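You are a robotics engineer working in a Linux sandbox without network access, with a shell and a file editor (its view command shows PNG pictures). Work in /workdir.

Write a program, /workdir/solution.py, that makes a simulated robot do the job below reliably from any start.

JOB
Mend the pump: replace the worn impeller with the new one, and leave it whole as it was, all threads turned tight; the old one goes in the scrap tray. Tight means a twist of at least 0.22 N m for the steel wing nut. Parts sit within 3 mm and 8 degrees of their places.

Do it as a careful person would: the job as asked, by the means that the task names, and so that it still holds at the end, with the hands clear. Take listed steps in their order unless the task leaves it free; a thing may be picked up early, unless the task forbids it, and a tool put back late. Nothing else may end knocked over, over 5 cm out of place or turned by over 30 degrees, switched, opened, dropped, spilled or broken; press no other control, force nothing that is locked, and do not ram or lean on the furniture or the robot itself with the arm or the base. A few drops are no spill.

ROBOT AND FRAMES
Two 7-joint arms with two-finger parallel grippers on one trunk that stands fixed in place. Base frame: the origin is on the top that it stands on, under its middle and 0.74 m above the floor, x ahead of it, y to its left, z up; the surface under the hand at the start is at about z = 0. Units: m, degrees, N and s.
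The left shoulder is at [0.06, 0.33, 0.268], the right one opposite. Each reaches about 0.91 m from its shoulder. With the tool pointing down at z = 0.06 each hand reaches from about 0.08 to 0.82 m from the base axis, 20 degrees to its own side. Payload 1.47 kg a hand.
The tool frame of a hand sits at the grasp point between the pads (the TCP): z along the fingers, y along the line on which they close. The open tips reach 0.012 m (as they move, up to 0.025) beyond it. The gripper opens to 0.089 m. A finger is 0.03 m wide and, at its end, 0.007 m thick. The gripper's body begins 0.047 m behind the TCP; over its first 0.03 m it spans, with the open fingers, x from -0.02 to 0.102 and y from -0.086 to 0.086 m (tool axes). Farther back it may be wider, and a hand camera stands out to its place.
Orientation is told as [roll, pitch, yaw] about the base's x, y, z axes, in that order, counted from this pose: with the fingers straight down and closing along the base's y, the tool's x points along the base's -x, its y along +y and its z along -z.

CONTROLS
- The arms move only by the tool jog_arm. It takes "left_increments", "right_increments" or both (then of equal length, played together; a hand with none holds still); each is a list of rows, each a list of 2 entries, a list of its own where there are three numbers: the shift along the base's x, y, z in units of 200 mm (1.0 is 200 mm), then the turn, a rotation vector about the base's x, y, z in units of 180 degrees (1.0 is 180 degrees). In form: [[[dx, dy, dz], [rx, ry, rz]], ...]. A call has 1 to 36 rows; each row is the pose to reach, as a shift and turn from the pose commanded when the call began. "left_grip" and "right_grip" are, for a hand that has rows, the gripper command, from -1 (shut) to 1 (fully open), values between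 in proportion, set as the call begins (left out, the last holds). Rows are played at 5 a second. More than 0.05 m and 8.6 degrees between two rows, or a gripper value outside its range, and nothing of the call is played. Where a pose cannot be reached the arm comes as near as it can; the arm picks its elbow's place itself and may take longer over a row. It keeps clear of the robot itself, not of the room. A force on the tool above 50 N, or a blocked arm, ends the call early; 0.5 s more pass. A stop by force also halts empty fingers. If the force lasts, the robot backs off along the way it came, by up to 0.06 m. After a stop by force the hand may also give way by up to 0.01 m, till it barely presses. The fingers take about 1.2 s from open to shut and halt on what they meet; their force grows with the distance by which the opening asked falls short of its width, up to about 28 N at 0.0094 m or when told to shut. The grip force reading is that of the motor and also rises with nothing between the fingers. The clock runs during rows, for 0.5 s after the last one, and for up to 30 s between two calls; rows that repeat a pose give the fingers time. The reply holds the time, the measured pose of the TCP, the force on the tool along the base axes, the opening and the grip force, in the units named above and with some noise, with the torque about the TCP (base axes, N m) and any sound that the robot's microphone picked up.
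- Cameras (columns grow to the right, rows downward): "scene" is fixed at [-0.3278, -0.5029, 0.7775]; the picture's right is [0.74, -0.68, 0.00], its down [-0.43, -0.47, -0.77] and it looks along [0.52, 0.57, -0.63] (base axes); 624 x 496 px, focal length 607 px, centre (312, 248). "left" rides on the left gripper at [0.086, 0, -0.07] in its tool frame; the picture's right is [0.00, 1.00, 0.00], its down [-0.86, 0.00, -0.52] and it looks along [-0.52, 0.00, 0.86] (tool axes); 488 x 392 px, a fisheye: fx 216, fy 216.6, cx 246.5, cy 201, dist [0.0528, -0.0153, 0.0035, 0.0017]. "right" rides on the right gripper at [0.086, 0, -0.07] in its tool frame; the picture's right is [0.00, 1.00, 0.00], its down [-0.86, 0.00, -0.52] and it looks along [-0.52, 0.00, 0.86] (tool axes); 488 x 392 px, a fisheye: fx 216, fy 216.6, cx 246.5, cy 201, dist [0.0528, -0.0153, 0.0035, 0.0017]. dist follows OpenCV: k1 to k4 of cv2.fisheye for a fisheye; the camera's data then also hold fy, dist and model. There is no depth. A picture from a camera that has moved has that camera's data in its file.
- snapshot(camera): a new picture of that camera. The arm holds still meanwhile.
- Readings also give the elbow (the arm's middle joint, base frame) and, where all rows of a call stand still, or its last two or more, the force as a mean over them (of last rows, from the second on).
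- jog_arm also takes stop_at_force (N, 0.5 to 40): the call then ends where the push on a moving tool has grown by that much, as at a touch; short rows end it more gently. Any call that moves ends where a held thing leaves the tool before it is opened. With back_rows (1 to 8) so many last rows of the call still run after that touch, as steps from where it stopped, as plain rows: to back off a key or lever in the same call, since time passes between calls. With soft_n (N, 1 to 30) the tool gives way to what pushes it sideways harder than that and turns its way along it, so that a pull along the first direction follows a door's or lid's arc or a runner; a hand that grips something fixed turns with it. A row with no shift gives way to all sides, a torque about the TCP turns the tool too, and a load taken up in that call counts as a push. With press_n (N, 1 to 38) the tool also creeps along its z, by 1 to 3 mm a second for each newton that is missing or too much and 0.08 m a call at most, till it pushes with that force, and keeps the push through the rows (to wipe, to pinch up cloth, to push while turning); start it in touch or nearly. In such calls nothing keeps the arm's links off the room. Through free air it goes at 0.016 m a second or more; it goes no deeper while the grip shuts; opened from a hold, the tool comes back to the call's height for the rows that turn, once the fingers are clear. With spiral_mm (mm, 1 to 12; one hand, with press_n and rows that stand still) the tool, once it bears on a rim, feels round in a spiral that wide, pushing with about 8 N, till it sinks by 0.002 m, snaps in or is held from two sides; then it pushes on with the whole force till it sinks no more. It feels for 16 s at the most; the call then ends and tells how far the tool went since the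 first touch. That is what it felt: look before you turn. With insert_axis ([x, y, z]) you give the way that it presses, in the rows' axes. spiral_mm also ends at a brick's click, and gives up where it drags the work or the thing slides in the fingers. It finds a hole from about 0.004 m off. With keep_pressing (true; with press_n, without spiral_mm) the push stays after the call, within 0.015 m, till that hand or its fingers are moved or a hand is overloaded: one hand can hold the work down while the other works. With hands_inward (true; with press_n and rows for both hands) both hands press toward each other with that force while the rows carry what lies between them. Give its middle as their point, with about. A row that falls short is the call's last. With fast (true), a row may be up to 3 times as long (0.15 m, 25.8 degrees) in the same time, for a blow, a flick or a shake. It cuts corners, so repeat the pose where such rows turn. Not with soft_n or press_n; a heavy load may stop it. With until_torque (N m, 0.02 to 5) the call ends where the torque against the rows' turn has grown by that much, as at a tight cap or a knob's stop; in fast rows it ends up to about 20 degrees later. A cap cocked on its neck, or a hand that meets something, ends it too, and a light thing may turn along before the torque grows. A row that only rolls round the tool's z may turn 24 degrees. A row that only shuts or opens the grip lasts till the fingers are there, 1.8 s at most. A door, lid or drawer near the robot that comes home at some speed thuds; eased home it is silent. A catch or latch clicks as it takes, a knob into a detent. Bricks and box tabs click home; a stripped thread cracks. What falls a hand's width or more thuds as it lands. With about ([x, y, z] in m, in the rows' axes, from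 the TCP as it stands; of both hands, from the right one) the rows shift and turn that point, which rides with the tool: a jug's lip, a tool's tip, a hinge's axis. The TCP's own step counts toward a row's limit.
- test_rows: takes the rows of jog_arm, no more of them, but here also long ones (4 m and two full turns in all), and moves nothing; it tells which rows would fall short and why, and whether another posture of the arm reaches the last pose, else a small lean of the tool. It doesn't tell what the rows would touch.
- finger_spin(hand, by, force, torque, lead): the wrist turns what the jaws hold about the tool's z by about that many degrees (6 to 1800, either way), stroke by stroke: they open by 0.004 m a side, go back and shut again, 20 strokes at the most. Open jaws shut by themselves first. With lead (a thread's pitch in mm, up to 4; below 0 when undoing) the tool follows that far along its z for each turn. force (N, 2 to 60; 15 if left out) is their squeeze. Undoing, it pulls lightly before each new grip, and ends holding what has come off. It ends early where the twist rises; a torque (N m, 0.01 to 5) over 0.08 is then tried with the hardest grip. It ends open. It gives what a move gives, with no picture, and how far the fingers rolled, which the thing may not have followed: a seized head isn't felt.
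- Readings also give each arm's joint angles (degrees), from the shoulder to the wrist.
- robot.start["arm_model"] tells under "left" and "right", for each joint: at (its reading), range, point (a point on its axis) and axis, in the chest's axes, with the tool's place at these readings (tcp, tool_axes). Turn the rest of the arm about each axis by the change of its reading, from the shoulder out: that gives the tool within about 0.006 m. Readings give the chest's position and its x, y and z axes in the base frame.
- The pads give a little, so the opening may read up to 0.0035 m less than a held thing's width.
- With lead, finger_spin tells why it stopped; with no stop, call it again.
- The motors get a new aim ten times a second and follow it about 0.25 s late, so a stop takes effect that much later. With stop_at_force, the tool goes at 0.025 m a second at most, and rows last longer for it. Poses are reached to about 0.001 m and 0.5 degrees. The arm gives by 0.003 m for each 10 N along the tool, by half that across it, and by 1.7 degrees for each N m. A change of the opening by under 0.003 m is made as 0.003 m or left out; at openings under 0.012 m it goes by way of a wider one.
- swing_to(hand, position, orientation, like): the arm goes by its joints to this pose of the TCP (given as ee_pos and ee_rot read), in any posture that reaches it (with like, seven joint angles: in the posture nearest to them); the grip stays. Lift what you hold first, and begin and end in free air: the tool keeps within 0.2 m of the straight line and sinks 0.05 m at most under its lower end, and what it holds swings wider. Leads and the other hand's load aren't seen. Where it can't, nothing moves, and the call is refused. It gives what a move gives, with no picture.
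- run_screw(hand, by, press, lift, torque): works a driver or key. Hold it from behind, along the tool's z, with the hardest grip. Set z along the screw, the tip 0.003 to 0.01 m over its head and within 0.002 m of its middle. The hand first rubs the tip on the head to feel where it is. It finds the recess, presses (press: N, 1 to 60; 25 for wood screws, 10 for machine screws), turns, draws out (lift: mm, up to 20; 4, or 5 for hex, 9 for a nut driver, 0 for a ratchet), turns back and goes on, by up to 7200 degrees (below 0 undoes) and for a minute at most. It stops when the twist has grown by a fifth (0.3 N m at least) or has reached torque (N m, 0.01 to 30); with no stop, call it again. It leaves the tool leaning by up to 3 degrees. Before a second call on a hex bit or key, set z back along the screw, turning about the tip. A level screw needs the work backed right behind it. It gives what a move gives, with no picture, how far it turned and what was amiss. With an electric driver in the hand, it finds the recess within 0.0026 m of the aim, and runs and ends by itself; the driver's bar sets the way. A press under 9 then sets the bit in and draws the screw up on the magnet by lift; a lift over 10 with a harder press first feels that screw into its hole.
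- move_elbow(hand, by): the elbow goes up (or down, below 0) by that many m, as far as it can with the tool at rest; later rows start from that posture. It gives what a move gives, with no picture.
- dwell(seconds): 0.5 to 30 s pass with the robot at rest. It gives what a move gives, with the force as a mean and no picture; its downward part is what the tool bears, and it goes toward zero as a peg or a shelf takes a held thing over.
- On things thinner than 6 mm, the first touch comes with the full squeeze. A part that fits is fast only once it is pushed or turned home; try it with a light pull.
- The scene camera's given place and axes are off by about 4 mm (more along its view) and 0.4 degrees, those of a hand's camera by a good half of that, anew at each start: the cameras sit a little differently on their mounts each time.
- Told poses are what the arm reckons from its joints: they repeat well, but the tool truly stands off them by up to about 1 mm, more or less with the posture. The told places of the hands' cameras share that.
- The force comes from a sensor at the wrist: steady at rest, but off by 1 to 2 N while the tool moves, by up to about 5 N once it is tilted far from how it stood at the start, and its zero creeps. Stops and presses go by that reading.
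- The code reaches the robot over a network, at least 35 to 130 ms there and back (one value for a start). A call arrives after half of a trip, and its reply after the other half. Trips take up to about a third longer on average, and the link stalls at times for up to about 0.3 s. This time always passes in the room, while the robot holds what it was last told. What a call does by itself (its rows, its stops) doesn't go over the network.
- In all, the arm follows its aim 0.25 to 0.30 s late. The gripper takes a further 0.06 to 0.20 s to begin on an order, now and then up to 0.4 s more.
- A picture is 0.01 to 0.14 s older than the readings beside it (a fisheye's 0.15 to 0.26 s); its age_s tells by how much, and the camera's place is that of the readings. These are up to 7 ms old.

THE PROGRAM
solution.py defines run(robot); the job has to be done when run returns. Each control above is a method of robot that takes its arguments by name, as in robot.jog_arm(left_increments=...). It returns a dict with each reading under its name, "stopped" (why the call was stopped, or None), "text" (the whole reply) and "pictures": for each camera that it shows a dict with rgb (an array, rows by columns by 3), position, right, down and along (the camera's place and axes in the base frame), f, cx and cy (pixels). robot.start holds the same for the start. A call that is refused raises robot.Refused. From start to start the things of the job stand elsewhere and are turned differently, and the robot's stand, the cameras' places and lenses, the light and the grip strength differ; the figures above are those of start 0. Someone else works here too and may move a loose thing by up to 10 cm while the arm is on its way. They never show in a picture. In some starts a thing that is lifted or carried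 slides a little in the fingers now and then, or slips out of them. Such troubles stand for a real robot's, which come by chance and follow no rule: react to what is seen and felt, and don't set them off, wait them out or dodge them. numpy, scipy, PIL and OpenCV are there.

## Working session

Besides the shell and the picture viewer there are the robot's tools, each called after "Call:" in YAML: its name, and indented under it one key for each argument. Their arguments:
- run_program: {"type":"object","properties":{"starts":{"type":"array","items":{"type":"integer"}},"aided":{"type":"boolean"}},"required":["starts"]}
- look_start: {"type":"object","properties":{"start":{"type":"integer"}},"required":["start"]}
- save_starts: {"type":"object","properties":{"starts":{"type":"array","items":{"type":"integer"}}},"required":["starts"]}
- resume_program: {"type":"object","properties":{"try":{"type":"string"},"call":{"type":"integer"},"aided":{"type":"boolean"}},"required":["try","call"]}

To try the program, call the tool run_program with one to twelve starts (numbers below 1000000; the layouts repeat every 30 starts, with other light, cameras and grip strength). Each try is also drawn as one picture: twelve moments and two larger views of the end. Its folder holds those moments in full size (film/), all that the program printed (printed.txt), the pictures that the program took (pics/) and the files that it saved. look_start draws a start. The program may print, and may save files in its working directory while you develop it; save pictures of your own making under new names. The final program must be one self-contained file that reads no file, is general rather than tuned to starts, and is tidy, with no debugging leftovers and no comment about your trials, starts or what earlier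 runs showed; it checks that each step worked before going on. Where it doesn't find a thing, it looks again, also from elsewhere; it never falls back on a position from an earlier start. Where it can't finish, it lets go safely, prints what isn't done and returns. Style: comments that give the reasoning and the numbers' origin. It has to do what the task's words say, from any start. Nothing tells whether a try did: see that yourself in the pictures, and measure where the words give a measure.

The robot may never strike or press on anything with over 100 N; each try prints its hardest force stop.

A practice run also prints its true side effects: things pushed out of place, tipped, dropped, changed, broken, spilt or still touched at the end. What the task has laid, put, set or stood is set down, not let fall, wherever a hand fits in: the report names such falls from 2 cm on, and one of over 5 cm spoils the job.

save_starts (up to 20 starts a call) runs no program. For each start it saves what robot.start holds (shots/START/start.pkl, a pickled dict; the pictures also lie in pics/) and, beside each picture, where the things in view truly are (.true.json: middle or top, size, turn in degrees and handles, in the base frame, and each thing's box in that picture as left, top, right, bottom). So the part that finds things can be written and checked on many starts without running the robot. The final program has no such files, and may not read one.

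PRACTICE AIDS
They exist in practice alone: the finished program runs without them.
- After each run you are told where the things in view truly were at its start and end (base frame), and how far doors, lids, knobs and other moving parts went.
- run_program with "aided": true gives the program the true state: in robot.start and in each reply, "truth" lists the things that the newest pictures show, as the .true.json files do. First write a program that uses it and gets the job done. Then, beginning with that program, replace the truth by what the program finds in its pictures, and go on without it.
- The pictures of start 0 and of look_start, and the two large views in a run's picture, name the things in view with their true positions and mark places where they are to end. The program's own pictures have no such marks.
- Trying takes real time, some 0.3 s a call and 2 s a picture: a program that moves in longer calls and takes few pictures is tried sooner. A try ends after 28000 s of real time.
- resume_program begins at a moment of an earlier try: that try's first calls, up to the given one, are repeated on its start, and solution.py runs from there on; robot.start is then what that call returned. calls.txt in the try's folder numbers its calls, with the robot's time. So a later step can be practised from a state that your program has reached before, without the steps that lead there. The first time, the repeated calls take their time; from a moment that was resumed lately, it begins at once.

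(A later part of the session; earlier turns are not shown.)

```bash
cd /workdir && ls -la . src dev && cat src/a_head.py src/b_arm.py
```

```text
.:
total 68
drwxr-xr-x  8 agent agent  4096 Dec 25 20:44 .
drwxr-xr-x 22 root  root   4096 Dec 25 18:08 ..
drwxr-xr-x  2 agent agent  4096 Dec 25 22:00 dev
-rw-r--r--  1 agent agent   671 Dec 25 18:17 mont.py
drwxr-xr-x  2 agent agent  4096 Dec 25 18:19 pics
drwxr-xr-x 45 agent agent  4096 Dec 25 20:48 runs
drwxr-xr-x 42 agent agent  4096 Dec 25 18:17 shots
-rw-r--r--  1 agent agent 28584 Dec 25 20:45 solution.py
drwxr-xr-x  2 agent agent  4096 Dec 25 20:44 src
drwxr-xr-x  3 agent agent  4096 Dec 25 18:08 start0
-rw-r--r--  1 agent agent   675 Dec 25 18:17 summ.py

dev:
total 181524
drwxr-xr-x 2 agent agent      4096 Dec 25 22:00 .
drwxr-xr-x 8 agent agent      4096 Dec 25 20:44 ..
-rw-r--r-- 1 agent agent      1384 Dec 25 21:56 D.py
-rw-r--r-- 1 agent agent      1161 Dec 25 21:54 L.py
-rw-r--r-- 1 agent agent      6536 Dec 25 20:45 aided.py
-rw-r--r-- 1 agent agent      3163 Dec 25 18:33 base.py
-rw-r--r-- 1 agent agent 185681613 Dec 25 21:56 data19.pkl
-rw-r--r-- 1 agent agent       788 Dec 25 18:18 e1.py
-rw-r--r-- 1 agent agent      2483 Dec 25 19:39 e10.py
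-rw-r--r-- 1 agent agent       479 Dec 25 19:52 e11.py
-rw-r--r-- 1 agent agent      1620 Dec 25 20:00 e12.py
-rw-r--r-- 1 agent agent      1315 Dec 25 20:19 e13.py
-rw-r--r-- 1 agent agent      1041 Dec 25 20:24 e14.py
-rw-r--r-- 1 agent agent      1126 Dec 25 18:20 e2.py
-rw-r--r-- 1 agent agent       275 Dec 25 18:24 e3.py
-rw-r--r-- 1 agent agent      1629 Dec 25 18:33 e4.py
-rw-r--r-- 1 agent agent      1044 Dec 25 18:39 e5.py
-rw-r--r-- 1 agent agent      2768 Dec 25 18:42 e6.py
-rw-r--r-- 1 agent agent      1873 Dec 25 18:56 e7.py
-rw-r--r-- 1 agent agent      1851 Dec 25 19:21 e8.py
-rw-r--r-- 1 agent agent      2409 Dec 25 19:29 e9.py
-rw-r--r-- 1 agent agent      1106 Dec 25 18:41 geo.py
-rw-r--r-- 1 agent agent      1364 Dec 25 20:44 harness.py
-rw-r--r-- 1 agent agent       785 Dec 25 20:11 lay.py
-rw-r--r-- 1 agent agent      3126 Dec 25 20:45 mock.py
-rw-r--r-- 1 agent agent      1002 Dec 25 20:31 mounts.pkl
-rw-r--r-- 1 agent agent      2054 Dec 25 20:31 ov.py
-rw-r--r-- 1 agent agent     25535 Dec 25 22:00 prog.py
-rw-r--r-- 1 agent agent       568 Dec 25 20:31 t1.py
-rw-r--r-- 1 agent agent      1683 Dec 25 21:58 t10.py
-rw-r--r-- 1 agent agent      1517 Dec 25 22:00 t11.py
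-rw-r--r-- 1 agent agent       624 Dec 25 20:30 t2.py
-rw-r--r-- 1 agent agent      1688 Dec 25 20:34 t3.py
-rw-r--r-- 1 agent agent      1158 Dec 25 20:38 t4.py
-rw-r--r-- 1 agent agent      1072 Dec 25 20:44 t5.py
-rw-r--r-- 1 agent agent       813 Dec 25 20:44 t6.py
-rw-r--r-- 1 agent agent      1872 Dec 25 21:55 t7.py
-rw-r--r-- 1 agent agent       555 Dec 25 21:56 t8.py
-rw-r--r-- 1 agent agent       330 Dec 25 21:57 t9.py
-rw-r--r-- 1 agent agent      3404 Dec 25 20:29 v0.py
-rw-r--r-- 1 agent agent      3833 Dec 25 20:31 v1.py
-rw-r--r-- 1 agent agent      1007 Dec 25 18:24 view.py

src:
total 44
drwxr-xr-x 2 agent agent  4096 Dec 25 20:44 .
drwxr-xr-x 8 agent agent  4096 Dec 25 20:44 ..
-rw-r--r-- 1 agent agent  1463 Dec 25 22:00 a_head.py
-rw-r--r-- 1 agent agent  4747 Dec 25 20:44 b_arm.py
-rw-r--r-- 1 agent agent  8526 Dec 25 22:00 c_view.py
-rw-r--r-- 1 agent agent 10799 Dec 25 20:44 d_job.py
"""Mend the pump: take it apart, scrap the worn impeller, build it up again round the new one."""
from dataclasses import dataclass

import cv2
import numpy as np
from scipy import ndimage
from scipy.optimize import least_squares
from scipy.spatial.transform import Rotation

SHOULDER = np.array([0.06, -0.33])
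CAMERA_OFFSET = 0.086
FULL_OPENING = 0.089
FINGER_TIP = 0.025
UP = np.array([0.0, 0.0, 1.0])
STUD_CIRCLE = 0.062
STUD_TOP = 0.175
PITCH = 0.001
TIGHT = 0.4
OVER_PUMP = 0.205
OVER_ALL = 0.285
TRAY_FLOOR = 0.004


class Trouble(Exception):
    """A step did not work, and may be tried again."""


class Slipped(Trouble):
    """The part has left the fingers."""


def unit(degrees):
    angle = np.radians(degrees)
    return np.stack([np.cos(angle), np.sin(angle)], -1)


def wrap(degrees, period=360):
    return (degrees + period / 2) % period - period / 2


def length(vectors):
    return np.linalg.norm(vectors, axis=-1)


def point(xy, z):
    return np.array([xy[0], xy[1], z], float)


def at_height(xy, z):
    return np.concatenate([xy, np.full(xy.shape[:-1] + (1,), z)], -1)


@dataclass(eq=False)
class Part:
    name: str
    seat: float
    clear: float
    hold: float
    width: float
    opening: float
    radius: float
    period: float
    stud: int = None
    xy: np.ndarray = None
    foot: float = 0.0
    yaw: float = 0.0
    home_yaw: float = 0.0
    spot: np.ndarray = None
    hand_yaw: float = None
    turned: float = 0.0


def attitude(yaw, lean=0.0):
    """Tool axes with the fingers down; a lean takes the wrist toward the camera's side."""
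    return Rotation.from_euler('yz', [-lean, yaw], degrees=True).as_matrix() @ np.diag([-1., 1., -1.])


def easy_yaw(xy):
    """The yaw at which the last wrist joint is in the middle of its range."""
    dx, dy = xy[:2] - SHOULDER
    return np.degrees(np.arctan2(dy, dx)) - 180


def backed_off(target, yaw, lean, rise):
    """The place so much higher than target, back along the fingers."""
    along = attitude(yaw, lean)[:, 2]
    return target + along * rise / along[2]


class Arm:
    """The right arm. Moves are reckoned from the measured pose, so errors do not add up."""

    def __init__(self, robot):
        self.robot = robot
        self.reply = robot.start
        self.lean = 0.0
        self.load = None

    @property
    def pos(self):
        return np.array(self.reply['right_ee_pos'])

    @property
    def yaw(self):
        rough = easy_yaw(self.pos) - self.reply['right_joint angles'][6]
        return rough + wrap(self.reply['right_ee_rot'][2] - rough)

    @property
    def width(self):
        return self.reply['right_grip_width']

    @property
    def force(self):
        return np.array(self.reply['right_wrist_force'])

    def row_to(self, target, yaw, lean):
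        now = Rotation.from_euler('xyz', self.reply['right_ee_rot'], degrees=True)
        goal = Rotation.from_euler('yz', [-lean, yaw], degrees=True)
        return target - self.pos, (goal * now.inv()).as_rotvec(degrees=True)

    @staticmethod
    def increments(rows):
        return [[(np.asarray(shift) / 0.2).tolist(), (np.asarray(turn) / 180).tolist()]
                for shift, turn in rows]

    def jog(self, rows, **options):
        self.reply = self.robot.jog_arm(right_increments=self.increments(rows), **options)
        if self.load and self.width < self.load.width - 0.005:
            part, self.load = self.load, None
            raise Slipped(f'the {part.name} left the fingers')
        return self.reply['stopped']

    def reaches(self, poses):
        rows = self.increments(self.row_to(*pose) for pose in poses)
        return 'every row is in reach' in self.robot.test_rows(right_increments=rows)['text']

    def move(self, target, yaw=None, lean=None):
        start = np.r_[self.pos, self.yaw, self.lean]
        end = np.r_[target, start[3] if yaw is None else yaw, self.lean if lean is None else lean]
        steps = int(max(length((end - start)[:3]) / 0.04, length((end - start)[3:]) / 7.5)) + 1
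        way = np.linspace(start, end, steps + 1)[1:]
        for leg in np.array_split(way, (steps + 19) // 20):
            stopped = self.jog([self.row_to(p[:3], *p[3:]) for p in leg])
            self.lean = leg[-1, 4]
            if stopped or length(self.pos - leg[-1, :3]) > 0.012:
                raise Trouble(f'the hand did not get to {np.round(leg[-1, :3], 3)}')

    def settle(self, target, yaw=None, within=0.0004):
        for _ in range(3):
            shift, turn = self.row_to(target, self.yaw if yaw is None else yaw, self.lean)
            if length(shift[:2]) < within and abs(shift[2]) < 2 * within and length(turn) < 0.4:
                return
            self.jog([(0.7 * shift, 0.7 * turn)])

    def feel(self, shift, force, step=0.004):
        """Move till the push has grown by force; true at a touch."""
        steps = min(int(length(shift) / step) + 1, 36)
        rows = [(shift * (i + 1) / steps, np.zeros(3)) for i in range(steps)]
        return bool(self.jog(rows, stop_at_force=force))

    def lower(self, z, force, step=0.004):
        return self.feel(UP * (z - self.pos[2]), force, step)

    def nudge(self, rise):
        self.jog([(UP * rise, np.zeros(3))] * 2)

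    def spiral(self):
        self.jog([(np.zeros(3), np.zeros(3))] * 2, press_n=8, spiral_mm=3, insert_axis=[0, 0, -1])

    def roll(self, degrees, rise=0.0, step=23.0, **options):
        steps = min(int(abs(degrees) / step) + 1, 36)
        rows = [(UP * rise * (i + 1) / steps, UP * degrees * (i + 1) / steps) for i in range(steps)]
        return bool(self.jog(rows, **options))

    def open(self, opening):
        self.load = None
        if abs(self.width - opening) > 0.003:
            self.jog([(np.zeros(3), np.zeros(3))], right_grip=2 * opening / FULL_OPENING - 1)

    def grip(self, part):
        self.jog([(np.zeros(3), np.zeros(3))], right_grip=-1)
        if abs(self.width - part.width) > 0.003:
            raise Trouble(f'the fingers stopped at {self.width} m, not on the {part.name}')
        self.load = part

    def picture(self):
        self.reply = self.robot.dwell(seconds=0.5)
        return self.robot.snapshot(camera='right')['pictures']['right']
```

```bash
cd /workdir && cat src/c_view.py
```

```text
def circle(z, radius, centre=(0.0, 0.0)):
    """An edge as rows of place and direction. Small circles get more than their share of rows."""
    angles = np.linspace(0, 360, int(10 + 1200 * radius), endpoint=False)
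    return np.c_[at_height(centre + radius * unit(angles), z), at_height(unit(angles + 90), 0)]


def strip(corners, half_width, spacing=0.0025):
    """The two long edges of a strip that runs through these corners."""
    rows = []
    for start, end in zip(np.array(corners)[:-1], np.array(corners)[1:]):
        along = (end - start) / length(end - start)
        aside = np.cross(UP, along) / length(along[:2])
        for place in np.linspace(start, end, 2 * round(length(end - start) / spacing) + 1)[1::2]:
            rows += [np.r_[place + side * half_width * aside, along] for side in (-1, 1)]
    return np.array(rows)


def placed(edges, poses):
    """The edges at each pose (x, y, height of the foot, yaw)."""
    poses = np.atleast_2d(poses)
    turn = np.exp(1j * np.radians(poses[:, 3:]))
    place, along = turn * (edges[:, 0] + 1j * edges[:, 1]), turn * (edges[:, 3] + 1j * edges[:, 4])
    flat = np.zeros(place.shape)
    return np.stack([place.real + poses[:, :1], place.imag + poses[:, 1:2], edges[:, 2] + poses[:, 2:3],
                     along.real, along.imag, edges[:, 5] + flat], -1)


def around(count, *edges):
    """So many copies of the edges, evenly round the axis."""
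    return placed(np.vstack(edges), [(0, 0, 0, 360 * k / count) for k in range(count)]).reshape(-1, 6)


def lattice(pose, steps, counts):
    axes = [value + step * np.arange(-count, count + 1) for value, step, count in zip(pose, steps, counts)]
    return np.stack(np.meshgrid(*axes), -1).reshape(-1, 4)


class View:
    """One picture of the hand's fisheye camera; mount corrects its told place and axes."""

    def __init__(self, picture, mount):
        self.picture = picture
        self.rgb = cv2.GaussianBlur(picture['rgb'].astype(np.float32), (0, 0), SIG)
        self.aim(mount)
        dx, dy = (cv2.Scharr(self.rgb, -1, *order) / 32 for order in ((1, 0), (0, 1)))
        level = cv2.GaussianBlur((dx * dx + dy * dy).sum(2), (0, 0), NRM) + EPS
        self.slopes = ((dx + 1j * dy) ** 2).sum(2) / level

    def aim(self, mount):
        told = np.array([self.picture[key] for key in ('right', 'down', 'along')], float)
        self.eye = np.array(self.picture['position']) + mount[:3] @ told
        self.axes = Rotation.from_rotvec(mount[3:]).as_matrix() @ told

    def pixels(self, points):
        """Column + 1j * row of each point."""
        lens, seen = self.picture, (points - self.eye) @ self.axes.T
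        aside = np.hypot(seen[..., 0], seen[..., 1]) + 1e-12
        angle = np.arctan2(aside, seen[..., 2])
        scale = np.where(angle < 1.1, angle * np.polyval([*lens['dist'][::-1], 1], angle ** 2), 9) / aside
        return (lens['cx'] + lens['f'] * scale * seen[..., 0]
                + 1j * (lens['cy'] + lens['fy'] * scale * seen[..., 1]))

    @staticmethod
    def read(image, pixels, outside):
        return cv2.remap(image, pixels.real.astype(np.float32), pixels.imag.astype(np.float32),
                         cv2.INTER_CUBIC, borderValue=(outside,) * 3)

    def colours(self, points):
        """The colours seen at a table of points; NaN outside the picture."""
        return self.read(self.rgb, self.pixels(points), np.nan)

    def match(self, edges, poses):
        """For each pose, how well the picture's edges lie on these and run the same way."""
        scores = []
        for some in np.array_split(poses, len(poses) // 2000 + 1):
            rows = placed(edges, some)
            pixels = self.pixels(rows[..., :3])
            way = self.pixels(rows[..., :3] + 0.0005 * rows[..., 3:]) - pixels + 1e-9
            seen = self.read(self.slopes.real, pixels, 0) + 1j * self.read(self.slopes.imag, pixels, 0)
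            scores.append(-(seen * way.conj() / way).real.mean(1))
        return np.concatenate(scores)

    def best(self, edges, poses):
        return poses[self.match(edges, poses).argmax()]

    def fit(self, shape, guess, span, depth=0.0, turn=None):
        """The pose near guess at which the shape fits best, and its score there."""
        step = 0.8 * length(guess[:3] - self.eye) / self.picture['f']
        steps = np.array([step, step, 2 * step, np.degrees(step / shape.radius)])
        count = round(span / step)
        pose = self.best(shape.rims, lattice(guess, steps, (count, count, round(depth / steps[2]), 0)))
        edges = shape.rims
        if shape.period:
            count = int((turn or shape.period / 2) / steps[3]) + 1
            pose = self.best(shape.marks, lattice(pose, steps, (0, 0, 0, count)))
            edges = np.vstack([edges, shape.marks])
        for share in (0.5, 0.2, 0.08):
            pose = self.best(edges, lattice(pose, share * steps, (2, 2, 2 * bool(depth), 2 * bool(shape.period))))
        return pose, self.match(edges, pose[None])[0]


SIG, NRM, EPS = 0.7, 2.5, 12


@dataclass
class Shape:
    radius: float
    rims: np.ndarray
    period: float = 0
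    marks: np.ndarray = None


STUD = (STUD_CIRCLE, 0.0)
NUT = Shape(0.018, np.r_[circle(0.012, 0.0075), circle(0.012, 0.0037)], 180,
            around(2, strip([(0.008, 0, 0.013), (0.0165, 0, 0.0195)], 0.0018, 0.002)))
STRAINER = Shape(0.073, np.r_[circle(0.028, 0.073), circle(0.05, 0.015)], 120,
                 around(3, circle(0.028, 0.004, STUD)))
RING = Shape(0.029, np.r_[circle(0.014, 0.0285), circle(0.014, 0.015)])
HOUSING = Shape(0.088, np.r_[circle(0.055, 0.025), circle(0.055, 0.02), circle(0.039, 0.053)], 360,
                np.r_[around(3, circle(0.011, 0.004, STUD), circle(0.011, 0.009, STUD)),
                      strip([point(r * unit(-60), 0.02) for r in (0.06, 0.085)], 0.011)])
CAP = Shape(0.009, np.r_[circle(0.012, 0.009)])
IMPELLER = Shape(0.038, np.r_[circle(0.026, 0.011), circle(0.026, 0.0042), circle(0.002, 0.038)], 60,
                 around(6, strip([(0.0175, -0.014, 0.0135), (0.0268, -0.0133, 0.0135),
                                  (0.0363, -0.0073, 0.0135)], 0.0013, 0.004)))


def tint(rgb):
    level = np.log(np.clip(rgb, 0, 255) + 4)
    return level[..., 0] - level[..., 1], level[..., 1] - level[..., 2], rgb[..., 1]


def paleness(rgb):
    """How much less brown each colour is than the table's wood in the same picture."""
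    red, yellow, light = tint(rgb)
    brown = (red + yellow) / 2
    possible = (red < 0.6) & (yellow < red + 0.3) & (light > 8)
    return np.where(possible, np.median(brown[possible & (brown > 0.27)]) - brown, 1.0)


def is_red(rgb):
    red, yellow, _ = tint(rgb)
    return (red > 0.6) & (yellow < 0.6)


CELL = 0.005
GRID = np.stack(np.meshgrid(np.arange(-0.06, 0.68, CELL), np.arange(-0.62, 0.42, CELL), indexing='ij'), -1)


def gap(mask):
    """Each cell's distance from the mask."""
    return ndimage.distance_transform_edt(~mask) * CELL


def sample(field, xy):
    cell = (np.asarray(xy) - GRID[0, 0]) / CELL
    return ndimage.map_coordinates(field, np.moveaxis(np.atleast_2d(cell), -1, 0), order=1, mode='nearest')


class Table:
    """A plan of the table: where it is bare, and where tall things stand."""

    def __init__(self, views, pump, low_things):
        pale = np.sort([paleness(view.colours(at_height(GRID, 0.0))) for view in views], 0)
        wood = (pale[1] < 0.08) | (pale[2] < 0.18)
        taken = gap(ndimage.median_filter(~wood, 3)) <= 0.012
        taken = gap(~taken) > 0.012
        self.bare = gap(taken | (GRID[..., 0] > 0.62))
        taken &= (GRID[..., 0] > 0.13) & (length(GRID - pump) > 0.11)
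        for xy, radius in low_things:
            self.bare = np.minimum(self.bare, length(GRID - xy) - 0.7 * radius)
            taken &= length(GRID - xy) > radius
        self.tall = gap(taken & (gap(gap(~taken) > 0.04) < 0.065))

    def hand_room(self, xy, yaw, lean, pump):
        """The least gap between the hand's outline and tall things."""
        ahead, aside, tilt = unit(yaw), unit(yaw + 90), np.sin(np.radians(lean))
        discs = [(xy - 0.15 * tilt * ahead, 0.055), (xy - (CAMERA_OFFSET + 0.16 * tilt) * ahead, 0.025),
                 (xy + 0.055 * aside, 0.03), (xy - 0.055 * aside, 0.03)]
        return np.min([np.minimum(sample(self.tall, centre), length(centre - pump) - 0.085) - radius
                       for centre, radius in discs], 0)

    def cruise(self, start, end):
        return OVER_PUMP if sample(self.tall, np.linspace(start, end, 30)).min() > 0.115 else OVER_ALL
```

```bash
cd /workdir && cat src/d_job.py
```

```text
class Job:
    def __init__(self, robot):
        self.robot, self.arm = robot, Arm(robot)
        self.mount = np.zeros(6)
        self.table = self.pump = self.tray = None
        self.studs = 0.0
        self.nuts = [Part('wing nut', 0.167, 0.175, 0.0285, 0.0145, 0.042, 0.018, 180, k) for k in range(3)]
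        self.strainer = Part('strainer', 0.139, 0.151, 0.057, 0.030, 0.05, 0.073, 120)
        self.ring = Part('wear ring', 0.148, 0.155, 0.028, 0.0564, 0.072, 0.029, 0)
        self.housing = Part('housing', 0.100, 0.175, 0.065, 0.0496, 0.066, 0.088, 360)
        self.cap = Part('impeller cap', 0.139, 0.147, 0.0275, 0.0178, 0.032, 0.009, 0)
        self.worn = Part('worn impeller', 0.112, 0.147, 0.040, 0.0212, 0.036, 0.038, 60)
        self.new = Part('new impeller', 0.112, 0.147, 0.040, 0.0212, 0.036, 0.038, 60)
        self.covers = [self.strainer, self.ring, self.housing, self.cap]

    # ---- getting about

    def travel(self, target, yaw, lean=0.0):
        arm = self.arm
        hang = arm.load.hold if arm.load else FINGER_TIP
        top = hang + (self.table.cruise(arm.pos[:2], target[:2]) if self.table else OVER_ALL)
        if length(arm.pos[:2] - target[:2]) > 0.02 or abs(yaw - arm.yaw) > 20:
            if arm.pos[2] < top - 0.003:
                arm.move(backed_off(arm.pos, arm.yaw, arm.lean, top - arm.pos[2]))
            if target[2] < top - 0.003:
                arm.move(backed_off(target, yaw, lean, top - target[2]), yaw, lean)
        arm.move(target, yaw, lean)

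    def look(self, target, yaw, lean=0.0):
        self.travel(target, yaw, lean)
        return View(self.arm.picture(), self.mount)

    def place_on_pump(self, part):
        if part.stud is None:
            return self.pump
        return self.pump + STUD_CIRCLE * unit(self.studs + 120 * part.stud)

    def hand_pose(self, xy, z, wanted, period=0, leans=(0, 12, 20)):
        """A yaw and lean at which the hand can work at this place."""
        turns = (0, -180, 180) if period else (0, -20, 20, -40, 40, -60, 60, -90, 90)
        poses = [(wanted + turn, lean) for lean in leans for turn in turns
                 if abs(wanted + turn - easy_yaw(xy)) < 125]
        poses.sort(key=lambda pose: -min(self.table.hand_room(xy, *pose, self.pump)[0], 0))
        for yaw, lean in poses:
            way = [backed_off(point(xy, z), yaw, lean, rise) for rise in (OVER_PUMP, 0.1, 0)]
            if self.arm.reaches([(place, yaw, lean) for place in way]):
                return yaw, lean
        raise Trouble(f'the hand cannot reach {np.round(xy, 3)}')

    # ---- planning

    def plan_spots(self, parts):
        taken = []
        cells = GRID[::2, ::2].reshape(-1, 2)
        cells = cells[(cells[:, 0] > 0.21) & (abs(length(cells - SHOULDER) - 0.45) < 0.21)]
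        middle = np.array([(easy_yaw(cell) + easy_yaw(self.pump)) / 2 for cell in cells])
        for part in sorted(parts, key=lambda part: -part.radius):
            room = max(part.radius, part.opening / 2 + 0.02)
            spare = sample(self.table.bare, cells) - room
            for xy, other_radius, other_room in taken:
                spare = np.minimum(spare, length(cells - xy) - max(room + other_radius, other_room + part.radius))
            options = []
            for turn in (0, -30, 30, -60, 60):
                margin = np.minimum(spare, self.table.hand_room(cells, middle + turn, 0, self.pump))
                cost = (length(cells - self.pump) + 0.0003 * abs(turn)
                        - 8 * np.minimum(margin, 0.02) - 100 * np.minimum(margin - 0.008, 0))
                best = cost.argmin()
                options.append((cost[best], margin[best], cells[best], middle[best] + turn))
            _, margin, part.spot, part.hand_yaw = min(options, key=lambda option: option[0])
            if margin < -0.005:
                raise Trouble(f'there is no room to lay the {part.name} down')
            taken.append((part.spot, part.radius, room))

    # ---- handling

    def grasp(self, part, yaw):
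        arm, target = self.arm, point(part.xy, part.foot + part.hold)
        arm.open(part.opening)
        above = backed_off(target, yaw, arm.lean, 0.045)
        self.travel(above, yaw, arm.lean)
        if arm.feel(target - arm.pos, 5, step=0.005):
            arm.move(above)
            raise Trouble(f'the fingers met something on their way to the {part.name}')
        arm.settle(target, yaw)
        arm.grip(part)

    def let_go(self, part):
        arm = self.arm
        arm.open(part.opening)
        arm.move(backed_off(arm.pos, arm.yaw, arm.lean, 0.045))

    def set_down(self, part, xy, floor, yaw):
        arm, z = self.arm, floor + part.hold
        before = arm.yaw
        self.travel(point(xy, z + 0.065), yaw, arm.lean)
        if arm.lower(z + 0.012, 4, step=0.006) and arm.pos[2] > z + 0.016:
            arm.move(point(xy, z + 0.065))
            raise Trouble(f'something lies where the {part.name} was to go')
        arm.lower(z - 0.005, 2.5, step=0.002)
        part.xy, part.foot, part.yaw = arm.pos[:2], floor, part.yaw + arm.yaw - before
        self.let_go(part)

    def stroke(self, nut, sense, most=360, step=23.0, torque=1.0):
        """Take the nut afresh and turn it as far as the wrist goes with ease; sense 1 undoes it."""
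        arm = self.arm
        middle = easy_yaw(nut.xy)
        start = middle - 35 * sense
        start += wrap(nut.yaw - start, 180)
        target = point(nut.xy, nut.foot + nut.hold)
        if length(arm.pos - target) > 0.01:
            self.grasp(nut, start)
        else:
            arm.open(nut.opening)
            arm.roll(start - arm.yaw)
            arm.settle(target, within=0.0008)
            arm.grip(nut)
        return self.turn(nut, sense * min(most, abs(middle + 90 * sense - start)), step, torque)

    def turn(self, nut, degrees, step=23.0, torque=1.0):
        arm = self.arm
        before = arm.yaw
        resisted = arm.roll(degrees, PITCH * degrees / 360, step, until_torque=torque)
        turned = arm.yaw - before
        nut.turned += turned
        nut.foot += PITCH * turned / 360
        nut.yaw = arm.yaw - 9 * np.sign(degrees) * resisted
        return resisted

    def is_fast(self):
        z = self.arm.pos[2]
        fast = self.arm.feel(UP * 0.003, 3, step=0.0015)
        if fast:
            self.arm.nudge(z - self.arm.pos[2])
        return fast

    def unscrew(self, nut):
        while nut.turned < 9 * 360:
            if self.stroke(nut, 1):
                raise Trouble('a wing nut will not turn')
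            if nut.turned > 4.5 * 360 and not self.is_fast():
                return
        raise Trouble('a wing nut does not come off')

    def take_off(self, part):
        arm, lean = self.arm, 0.0
        if part is self.worn:
            part.hand_yaw, lean = self.hand_pose(self.tray, TRAY_FLOOR + part.hold, easy_yaw(self.tray))
        self.find_on_pump(part, part.hand_yaw, lean)
        if part.stud is None:
            self.grasp(part, part.hand_yaw)
        else:
            self.unscrew(part)
        if arm.feel(UP * (part.clear + part.hold + 0.008 - arm.pos[2]), 20, step=0.005):
            raise Trouble(f'the {part.name} sticks')
        if part is self.worn:
            self.find_tray()
            self.set_down(part, self.tray, TRAY_FLOOR, part.hand_yaw)
        else:
            self.set_down(part, part.spot, 0.0, part.hand_yaw)
        self.find_loose(part)

    def sink(self, part, rest):
        """Lower the held part till its foot is at rest; where it bears on a rim, feel for the hole."""
        arm, z = self.arm, rest + part.hold
        for _ in range(3):
            arm.lower(z - 0.004, 4, step=0.003)
            if arm.pos[2] < z + (0.0025 if part.stud is None else 0.0012):
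                return True
            arm.spiral()
        return False

    def click_home(self):
        arm = self.arm
        idle = arm.force[2]
        for _ in range(12):
            arm.nudge(-0.001)
            if 'snap' in arm.reply['text']:
                arm.nudge(0.003)
                return True
            if arm.force[2] - idle > 25:
                break
        return False

    def start_thread(self, nut):
        arm = self.arm
        nut.foot, nut.turned = arm.pos[2] - nut.hold, 0.0
        arm.nudge(-0.0005)
        return not self.turn(nut, -220, torque=0.15) and self.is_fast()

    def put_on(self, part):
        arm = self.arm
        self.grasp(part, self.find_loose(part))
        if part.stud is not None:
            yaw = easy_yaw(self.place_on_pump(part)) + 110
        else:
            yaw = arm.yaw + wrap(part.home_yaw - part.yaw, part.period) if part.period else arm.yaw
        self.check_pump(part, yaw if part.stud is None else arm.yaw)
        part.xy = self.place_on_pump(part)
        above = point(part.xy, part.clear + part.hold + 0.008)
        self.travel(above, yaw, arm.lean)
        arm.settle(above, yaw)
        seated = self.sink(part, part.seat if part.stud is None else STUD_TOP - 0.0022)
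        if part.stud is not None:
            seated = self.start_thread(part)
        elif seated and part is self.cap:
            seated = self.click_home()
        if not seated:
            raise Trouble(f'the {part.name} does not go on')
        if part.stud is not None:
            while part.turned > -5 * 360 + 20:
                if self.stroke(part, -1, most=5 * 360 + part.turned, torque=0.15):
                    break
        else:
            part.foot, part.yaw = part.seat, part.home_yaw
        self.let_go(part)
        self.find_on_pump(part, easy_yaw(self.pump), 0.0)

    def tighten(self):
        for torque, step in ((0.1, 8), (0.25, 5), (TIGHT, 4), (TIGHT, 4)):
            for nut in self.nuts:
                for _ in range(8):
                    if self.stroke(nut, -1, 36 * step - 1, step, torque):
                        break
                else:
                    raise Trouble('a wing nut does not get tight')
                self.let_go(nut)
            self.find_on_pump(self.strainer, easy_yaw(self.pump), 0.0)

    def clear_left_arm(self):
        shift = np.array([0.3, 0.5, 0.38]) - self.robot.start['left_ee_pos']
        steps = int(length(shift) / 0.04) + 1
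        rows = [(shift * (i + 1) / steps, np.zeros(3)) for i in range(steps)]
        self.robot.jog_arm(left_increments=Arm.increments(rows))

    def mend(self):
        self.clear_left_arm()
        self.survey()
        self.plan_spots(self.nuts + self.covers)
        for part in self.nuts + self.covers + [self.worn]:
            self.take_off(part)
        self.new.home_yaw = self.worn.home_yaw
        for part in [self.new] + self.covers[::-1] + self.nuts:
            self.put_on(part)
        self.tighten()
        self.travel(np.array([0.3, -0.25, 0.35]), -140)
```

```bash
cd /workdir && cat dev/harness.py dev/aided.py dev/D.py dev/t11.py dev/L.py dev/ov.py
```

```text
import pickle, time, traceback
class Logged:
    def __init__(s, robot):
        s._r = robot; s.start = robot.start; s.Refused = robot.Refused; s.log = []; s.tag = ''; s.t0 = time.time()
        s.truth = robot.start.get('truth'); s.time = 0
    def note(s, *a):
        print('%d/%.0fs/%.0f' % (len(s.log), s.time, time.time() - s.t0), *a, flush=True)
    def save(s):
        pickle.dump(s.log, open('log.pkl', 'wb'))
    def __getattr__(s, name):
        def call(**k):
            o = getattr(s._r, name)(**k)
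            e = {a: b for a, b in o.items() if a not in ('pictures', 'text') and not a.startswith(('left', 'chest'))}
            e['text'] = [l for l in o['text'].split('\n') if not l.startswith(('left_', 'right_', 'time', 'chest', 'left joints allow', 'right joints allow', 'stops so far'))]
            e['call'] = name; e['tag'] = s.tag
            e['args'] = {a: (b if 'increments' not in a else (len(b), b[-1])) for a, b in k.items()}
            if name == 'snapshot':
                p = dict(o['pictures'][k['camera']]); p['rgb'] = cv2.imencode('.png', p['rgb'])[1]; e['pic'] = p
            if o.get('truth') is not None:
                s.truth = o['truth']; e['truth'] = [t for t in o['truth'] if 'mailer' not in t['name']]
            s.time = o.get('time', s.time)
            s.log.append(e)
            return o
        return call
NAMES = {'wing nut': 'steel wing nut', 'strainer': 'pump strainer', 'housing': 'pump housing'}
class Aided(Job):
    def true(s, name):
        out = []
        for t in s.robot.truth or []:
            if t['name'] == NAMES.get(name, name) and 'centre' in t:
                xy = np.array(t['centre'][:2])
                if name == 'housing': xy = xy - 0.0085 * unit(t['yaw'] + 90) - 0.0085 * unit(t['yaw'])
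                out.append((xy, t['foot_top_z'][0], t['yaw'], t['tilt']))
        return out
    def survey(s):
        s.robot.tag = 'survey'
        V = []; seen = {}
        def look(*a):
            V.append(s.look(*a))
            for n in ('strainer', 'scrap tray', 'new impeller'):
                if s.true(n): seen[n] = s.true(n)[0]
        look(np.array([0.42, -0.33, 0.33]), -180)
        look(np.array([0.45, -0.30, 0.33]), -100)
        look(np.array([0.2, -0.12, 0.33]), -125)
        look(np.array([0.25, 0.2, 0.33]), -110)
        s.pump = seen['strainer'][0]; y = easy_yaw(s.pump); s.robot.tag = 'calib'
        for z, d in ((0.33, 90), (0.27, 90), (0.27, 0), (0.27, -90), (0.33, -90)): look(point(s.pump, z), y + d)
        s.tray = seen['scrap tray'][0]; s.new.xy, _, s.new.yaw, _ = seen['new impeller']
        s.table = Table(V[:5] + V[6:7] + V[8:], s.pump, [(s.tray, 0.1), (s.new.xy, 0.055)])
        for p in s.nuts + s.covers + [s.worn]: p.foot = p.seat; p.yaw = p.home_yaw = -90
    def plan_spots(s, parts):
        super().plan_spots(parts)
        s.robot.note('spots', [(p.name[:4], *np.round(p.spot, 2).tolist(), round(p.hand_yaw)) for p in parts])
    def pump_truth(s):
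        t = s.true('pump motor') or s.true('strainer')
        if t and length(t[0][0] - s.pump) < 0.12:
            if length(t[0][0] - s.pump) > 0.0015: s.robot.note('PUMP MOVED', t[0])
            s.pump = t[0][0]
    def find_on_pump(s, part, yaw, lean):
        s.robot.tag = 'onpump ' + part.name
        s.look(point(s.pump, 0.27 if part in s.nuts + [s.strainer] else 0.24), yaw, lean)
        s.pump_truth(); part.xy = s.place_on_pump(part)
        t = [t for t in s.true(part.name) if length(t[0] - part.xy) < 0.01]
        if not t or abs(t[0][1] - part.foot) > 0.004: s.robot.note('NOT ON PUMP', part.name, s.true(part.name))
    def check_pump(s, part, yaw):
        s.robot.tag = 'held ' + part.name
        s.arm.move(backed_off(s.arm.pos, s.arm.yaw, s.arm.lean, 0.07)); s.arm.picture()
        s.robot.tag = 'heldpump ' + part.name
        s.look(point(s.pump + (part.radius + 0.01) * unit(yaw), OVER_PUMP + 0.02 + part.hold), yaw, s.arm.lean)
        s.pump_truth()
    def find_tray(s):
        s.robot.tag = 'tray'; yaw = s.worn.hand_yaw
        s.look(point(s.tray, 0.245), yaw, s.arm.lean)
        t = s.true('scrap tray')[0]
        if length(t[0] - s.tray) > 0.003: s.robot.note('TRAY MOVED', s.tray, t)
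        s.tray = t[0]
    def find_loose(s, part):
        for i in range(4):
            s.robot.tag = 'loose ' + part.name
            wanted = easy_yaw(part.xy) if part.hand_yaw is None else part.hand_yaw
            if part.stud is not None: wanted += wrap(part.yaw - wanted, 180)
            yaw, lean = s.hand_pose(part.xy, part.foot + part.hold, wanted, part.stud is not None)
            s.arm.open(part.opening)
            s.look(backed_off(point(part.xy, part.foot + part.hold), yaw, lean, 0.05 + part.radius), yaw, lean)
            others = [n.xy for n in s.nuts if n is not part and part.stud is not None and n.xy is not None]
            def mine(): return sorted([t for t in s.true(part.name) if all(length(t[0] - o) > 0.004 for o in others)], key=lambda t: length(t[0] - part.xy))
            for pose in (((0.42, -0.33, 0.33), -180), ((0.2, -0.12, 0.33), -125), ((0.25, 0.2, 0.33), -110)):
                if mine(): break
                s.robot.tag = 'search ' + part.name; s.look(np.array(pose[0]), pose[1])
            if not mine(): raise RuntimeError('gone ' + part.name)
            t = mine()[0]; d = length(t[0] - part.xy); dy = wrap(t[2] - part.yaw, part.period or 360)
            if d > 0.002 or t[3] > 2 or abs(dy) > 3: s.robot.note('FOUND', part.name, 'expected', part.xy.round(3), round(part.yaw), 'true', t, 'lean', lean)
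            if t[3] > 10: raise RuntimeError('tipped ' + part.name)
            part.xy = t[0]; part.foot = t[1] if t[1] > 0.002 else 0.0
            if abs(dy) > 1: part.yaw = t[2]
            if d < 0.01 and (part.stud is None or abs(dy) < 25):
                return yaw + (wrap(part.yaw - yaw, 180) if part.stud is not None else 0)
    def again(s, step, part):
        for i in range(4):
            s.robot.note(step.__name__, part.name); s.robot.save()
            try: return step(part)
            except Trouble as e:
                s.robot.note('TROUBLE', e, s.arm.pos, s.robot.log[-1]['text'], s.true(part.name))
                s.robot.tag = 'trouble ' + part.name
                s.arm.picture(); s.robot.snapshot(camera='scene'); s.robot.note('  then', s.true(part.name))
                if s.arm.load:
                    s.arm.feel(UP * 0.04, 15)
                    s.set_down(part, part.spot if part.spot is not None else s.new_spot, 0.0, part.hand_yaw or s.arm.yaw)
                    if step.__name__ == 'take_off': return
                    continue
                s.arm.open(part.opening); s.arm.move(backed_off(s.arm.pos, s.arm.yaw, s.arm.lean, 0.05))
                xy = s.arm.pos[:2]
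                s.look(point(xy, 0.3), s.arm.yaw, s.arm.lean); s.robot.note('  then', s.true(part.name))
                t = sorted(s.true(part.name), key=lambda t: length(t[0] - xy))
                if step.__name__ == 'take_off' and t and length(t[0][0] - s.place_on_pump(part)) > 0.004:
                    part.xy, part.foot, part.yaw = t[0][:3]
                    s.grasp(part, s.find_loose(part))
                    if part is s.worn: s.find_tray(); s.set_down(part, s.tray, TRAY_FLOOR, part.hand_yaw)
                    else: s.set_down(part, part.spot, 0.0, part.hand_yaw)
                    return
                if t: part.xy, part.foot, part.yaw = t[0][:3]
        raise RuntimeError('gave up')
    def take_off(s, part): s.again(super().take_off, part)
    def put_on(s, part):
        if part is s.new: s.new_spot = part.xy
        s.again(super().put_on, part)
    def tighten(s):
        s.robot.note('tighten'); s.robot.save(); super().tighten()
def run(robot):
    L = Logged(robot)
    try: Aided(L).mend(); L.note('DONE')
    except Exception: L.note('FAIL', traceback.format_exc()[-500:])
    L.save()
"""dataset access"""
import sys,os; sys.path[:0]=['/workdir/dev']
from L import *
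import v1
from v0 import View as V0
def u_(a): return np.array([np.cos(np.radians(a)),np.sin(np.radians(a))])
TN={'wing nut':'steel wing nut','strainer':'pump strainer','housing':'pump housing'}
def true(e,name):
    out=[]
    for t in e.get('truth') or []:
        if t['name']==TN.get(name,name) and 'centre' in t:
            xy=np.array(t['centre'][:2]); f=t['foot_top_z'][0]
            if name=='housing': xy=xy-0.0085*(u_(t['yaw'])+u_(t['yaw']+90)); f-=0.003
            out.append((xy,f,t['yaw'],t['tilt']))
    return out
def build(run):
    D={}
    for d in sorted(glob.glob(f'/workdir/runs/{run:03d}_start*')):
        s=int(d.split('start')[1]); L=load(run,s); S=[]
        for i,e in enumerate(L):
            if 'pic' in e and e['args']['camera']=='right':
                e=dict(e); e['i']=i; e['read']={k:v for k,v in L[i-1].items() if k.startswith('right')}; e['s']=s; S.append(e)
        C=[e for e in S if e['tag']=='calib']
        x,_=v1.calib([V0(pic(e)) for e in C],true(C[0],'strainer')[0][0])
        for e in S: e['mount']=x[2:8]; e['off']=x[:2]-true(C[0],'strainer')[0][0]
        D[s]=S
    pickle.dump(D,open(f'/workdir/dev/data{run}.pkl','wb'))
def data(run): return pickle.load(open(f'/workdir/dev/data{run}.pkl','rb'))
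if __name__=='__main__': build(int(sys.argv[1]))
from D import *
import prog as P, time
np.set_printoptions(precision=2,suppress=True,linewidth=200)
SH={'wing nut':P.NUT,'impeller cap':P.CAP,'wear ring':P.RING,'new impeller':P.IMPELLER,'worn impeller':P.IMPELLER,'housing':P.HOUSING,'strainer':P.STRAINER}
D=data(19); rng=np.random.default_rng(0)
def ev(tag,name,verbose=True):
    R=[]
    for s,S in D.items():
        for e in S:
            if e['tag']!=tag+' '+name: continue
            v=P.View(pic(e),e['mount']); sh=SH[name]
            for t in true(e,name):
                if np.hypot(*(t[0]-e['read']['right_ee_pos'][:2]))>(0.04 if tag=='loose' else 0.07): continue
                y=t[2]+(90 if name in('housing','strainer') else 0)
                z=t[1] if tag=='loose' or name!='wing nut' else round(t[1],3)
                g=np.r_[t[0]+rng.uniform(-0.003,0.003,2),z,y+rng.uniform(-180,180)]
                p,sc=v.fit(sh,g,0.006)
                d=p[:2]-t[0]; hy=e['read']['right_ee_rot'][2]
                g[:2]+=(sh.radius+0.015)*u_(rng.uniform(0,360)); sc0=v.fit(sh,g,0.006)[1]
                R.append([s,e['i'],d[0]*1e3,d[1]*1e3,P.wrap(p[3]-y,sh.period) if sh.period else 0,sc,sc0])
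    R=np.array(R)
    if verbose: print(tag,name,len(R),'mean',R[:,2:5].mean(0),'sd',R[:,2:5].std(0),'max',np.abs(R[:,2:5]).max(0),'score',np.percentile(R[:,5],[0,10,50]),'false',np.percentile(R[:,6],[50,100]))
    return R
if __name__=='__main__':
    t0=time.time()
    for tag in('loose','onpump'):
        for n in SH: ev(tag,n)
    print(time.time()-t0)
import pickle,cv2,numpy as np,glob,sys
def load(run,s): return pickle.load(open(glob.glob(f'/workdir/runs/{run:03d}_start{s}')[0]+'/log.pkl','rb'))
def pic(e):
    p=dict(e['pic']); p['rgb']=cv2.imdecode(p['rgb'],1); return p
def tr(e,name): return [t for t in e.get('truth') or [] if name in t['name'] and 'centre' in t]
def show(L,a,b,name=None):
    for i in range(a,min(b,len(L))):
        e=L[i]
        if 'right_ee_pos' not in e: print(i,e['call'],e['tag']); continue
        A=e['args']; r=A.get('right_increments'); o={k[:5]:v for k,v in A.items() if 'incr' not in k}
        t=sorted(tr(e,name),key=lambda t:np.hypot(*(np.array(t['centre'][:2])-e['right_ee_pos'][:2])))[:1] if name else []
        print(i,e['time'],(r[0],np.round(np.array(r[1][0])*200,1).tolist(),round(r[1][1][2]*180,1)) if r else e['call'],o or '',e['right_ee_pos'],e['right_ee_rot'][2],'F',e['right_wrist_force'],'w',e['right_grip_width'],[x.split('):')[-1][:28] for x in e['text']] or '',*[(x['centre'][:2],x['foot_top_z'][0],x['yaw'],x['tilt']) for x in t])
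if __name__=='__main__':
    a=sys.argv; show(load(int(a[1]),int(a[2])),int(a[3]),int(a[4]),a[5] if len(a)>5 else None)
import sys; sys.path.insert(0,'dev')
from v1 import *
def crop(v,c,z,half,rims=(),size=480,gam=0.7,label=''):
    res=2*half/size
    im=v.plane(c,half,z,res)[:size,:size]
    im=(255*(np.clip(np.nan_to_num(im),0,255)/255)**gam).astype(np.uint8).copy()
    for rim in rims:
        zz,r=rim[:2]; o=np.array(rim[2:] or (0,0))
        n=max(12,int(r/res/1.5)); p=np.c_[np.array(c[:2])+o+r*unit(np.arange(n)*2*np.pi/n),np.full(n,zz)]
        q=v.eye+(p-v.eye)*((z-v.eye[2])/(zz-v.eye[2]))
        for x,y,_ in q:
            i,j=int(round((c[0]+half-x)/res)),int(round((c[1]+half-y)/res))
            if 0<=i<size-1 and 0<=j<size-1: im[i:i+2,j:j+2]=[0,255,0]
    cv2.putText(im,label,(3,14),0,0.45,(255,255,0),1)
    return im
def sheet(ims,cols,out='a'):
    while len(ims)%cols: ims.append(0*ims[0])
    cv2.imwrite(f'/workdir/pics/{out}.png',np.vstack([np.hstack(ims[i:i+cols]) for i in range(0,len(ims),cols)])[:,:,::-1])
if __name__=='__main__':
    M=pickle.load(open('dev/mounts.pkl','rb'))[0]
    def V(r,n): return View(snap(glob.glob(f'runs/{r}_start0/snap_{n:02d}_*')[0])['pic'],M)
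    C=[0.1744,0.0506]
    st=[(0.175,0.003,*(0.062*unit(a))) for a in np.radians([0,120,240])]
    ims=[crop(V('008',20),C,0.14,0.1,[(0.162,0.0285),(0.162,0.015),(0.139,0.053),(0.1,0.074)]+st),
     crop(V('009',4),C,0.14,0.1,[(0.155,0.025),(0.155,0.02),(0.139,0.053),(0.1,0.074)]+st),
     crop(V('009',9),C,0.12,0.1,[(0.151,0.009),(0.114,0.038),(0.106,0.046),(0.1,0.074)]+st),
     crop(V('010',13),C,0.11,0.1,[(0.147,0.004),(0.112,0.012),(0.106,0.046),(0.1,0.074)]+st),
     crop(V('012',8),C,0.12,0.06,[(0.147,0.004),(0.138,0.011),(0.114,0.038),(0.106,0.046),(0.1,0.074)]+st),
     crop(V('009',8),[0.401,-0.411],0.04,0.11,[(0.055,0.025),(0.055,0.02),(0.039,0.053),(0.003,0.056)]),
     crop(V('008',19),[0.519,-0.32],0.028,0.1,[(0.028,0.073),(0.05,0.015)],gam=0.5),
     crop(V('009',3),[0.409,-0.235],0.014,0.05,[(0.014,0.0285),(0.014,0.015)]),
     crop(V('008',15),[0.33,-0.32],0.012,0.05,[(0.012,0.0075,0,-0.022),(0.012,0.0075,0,0.03)])]
    sheet(ims,3)
```

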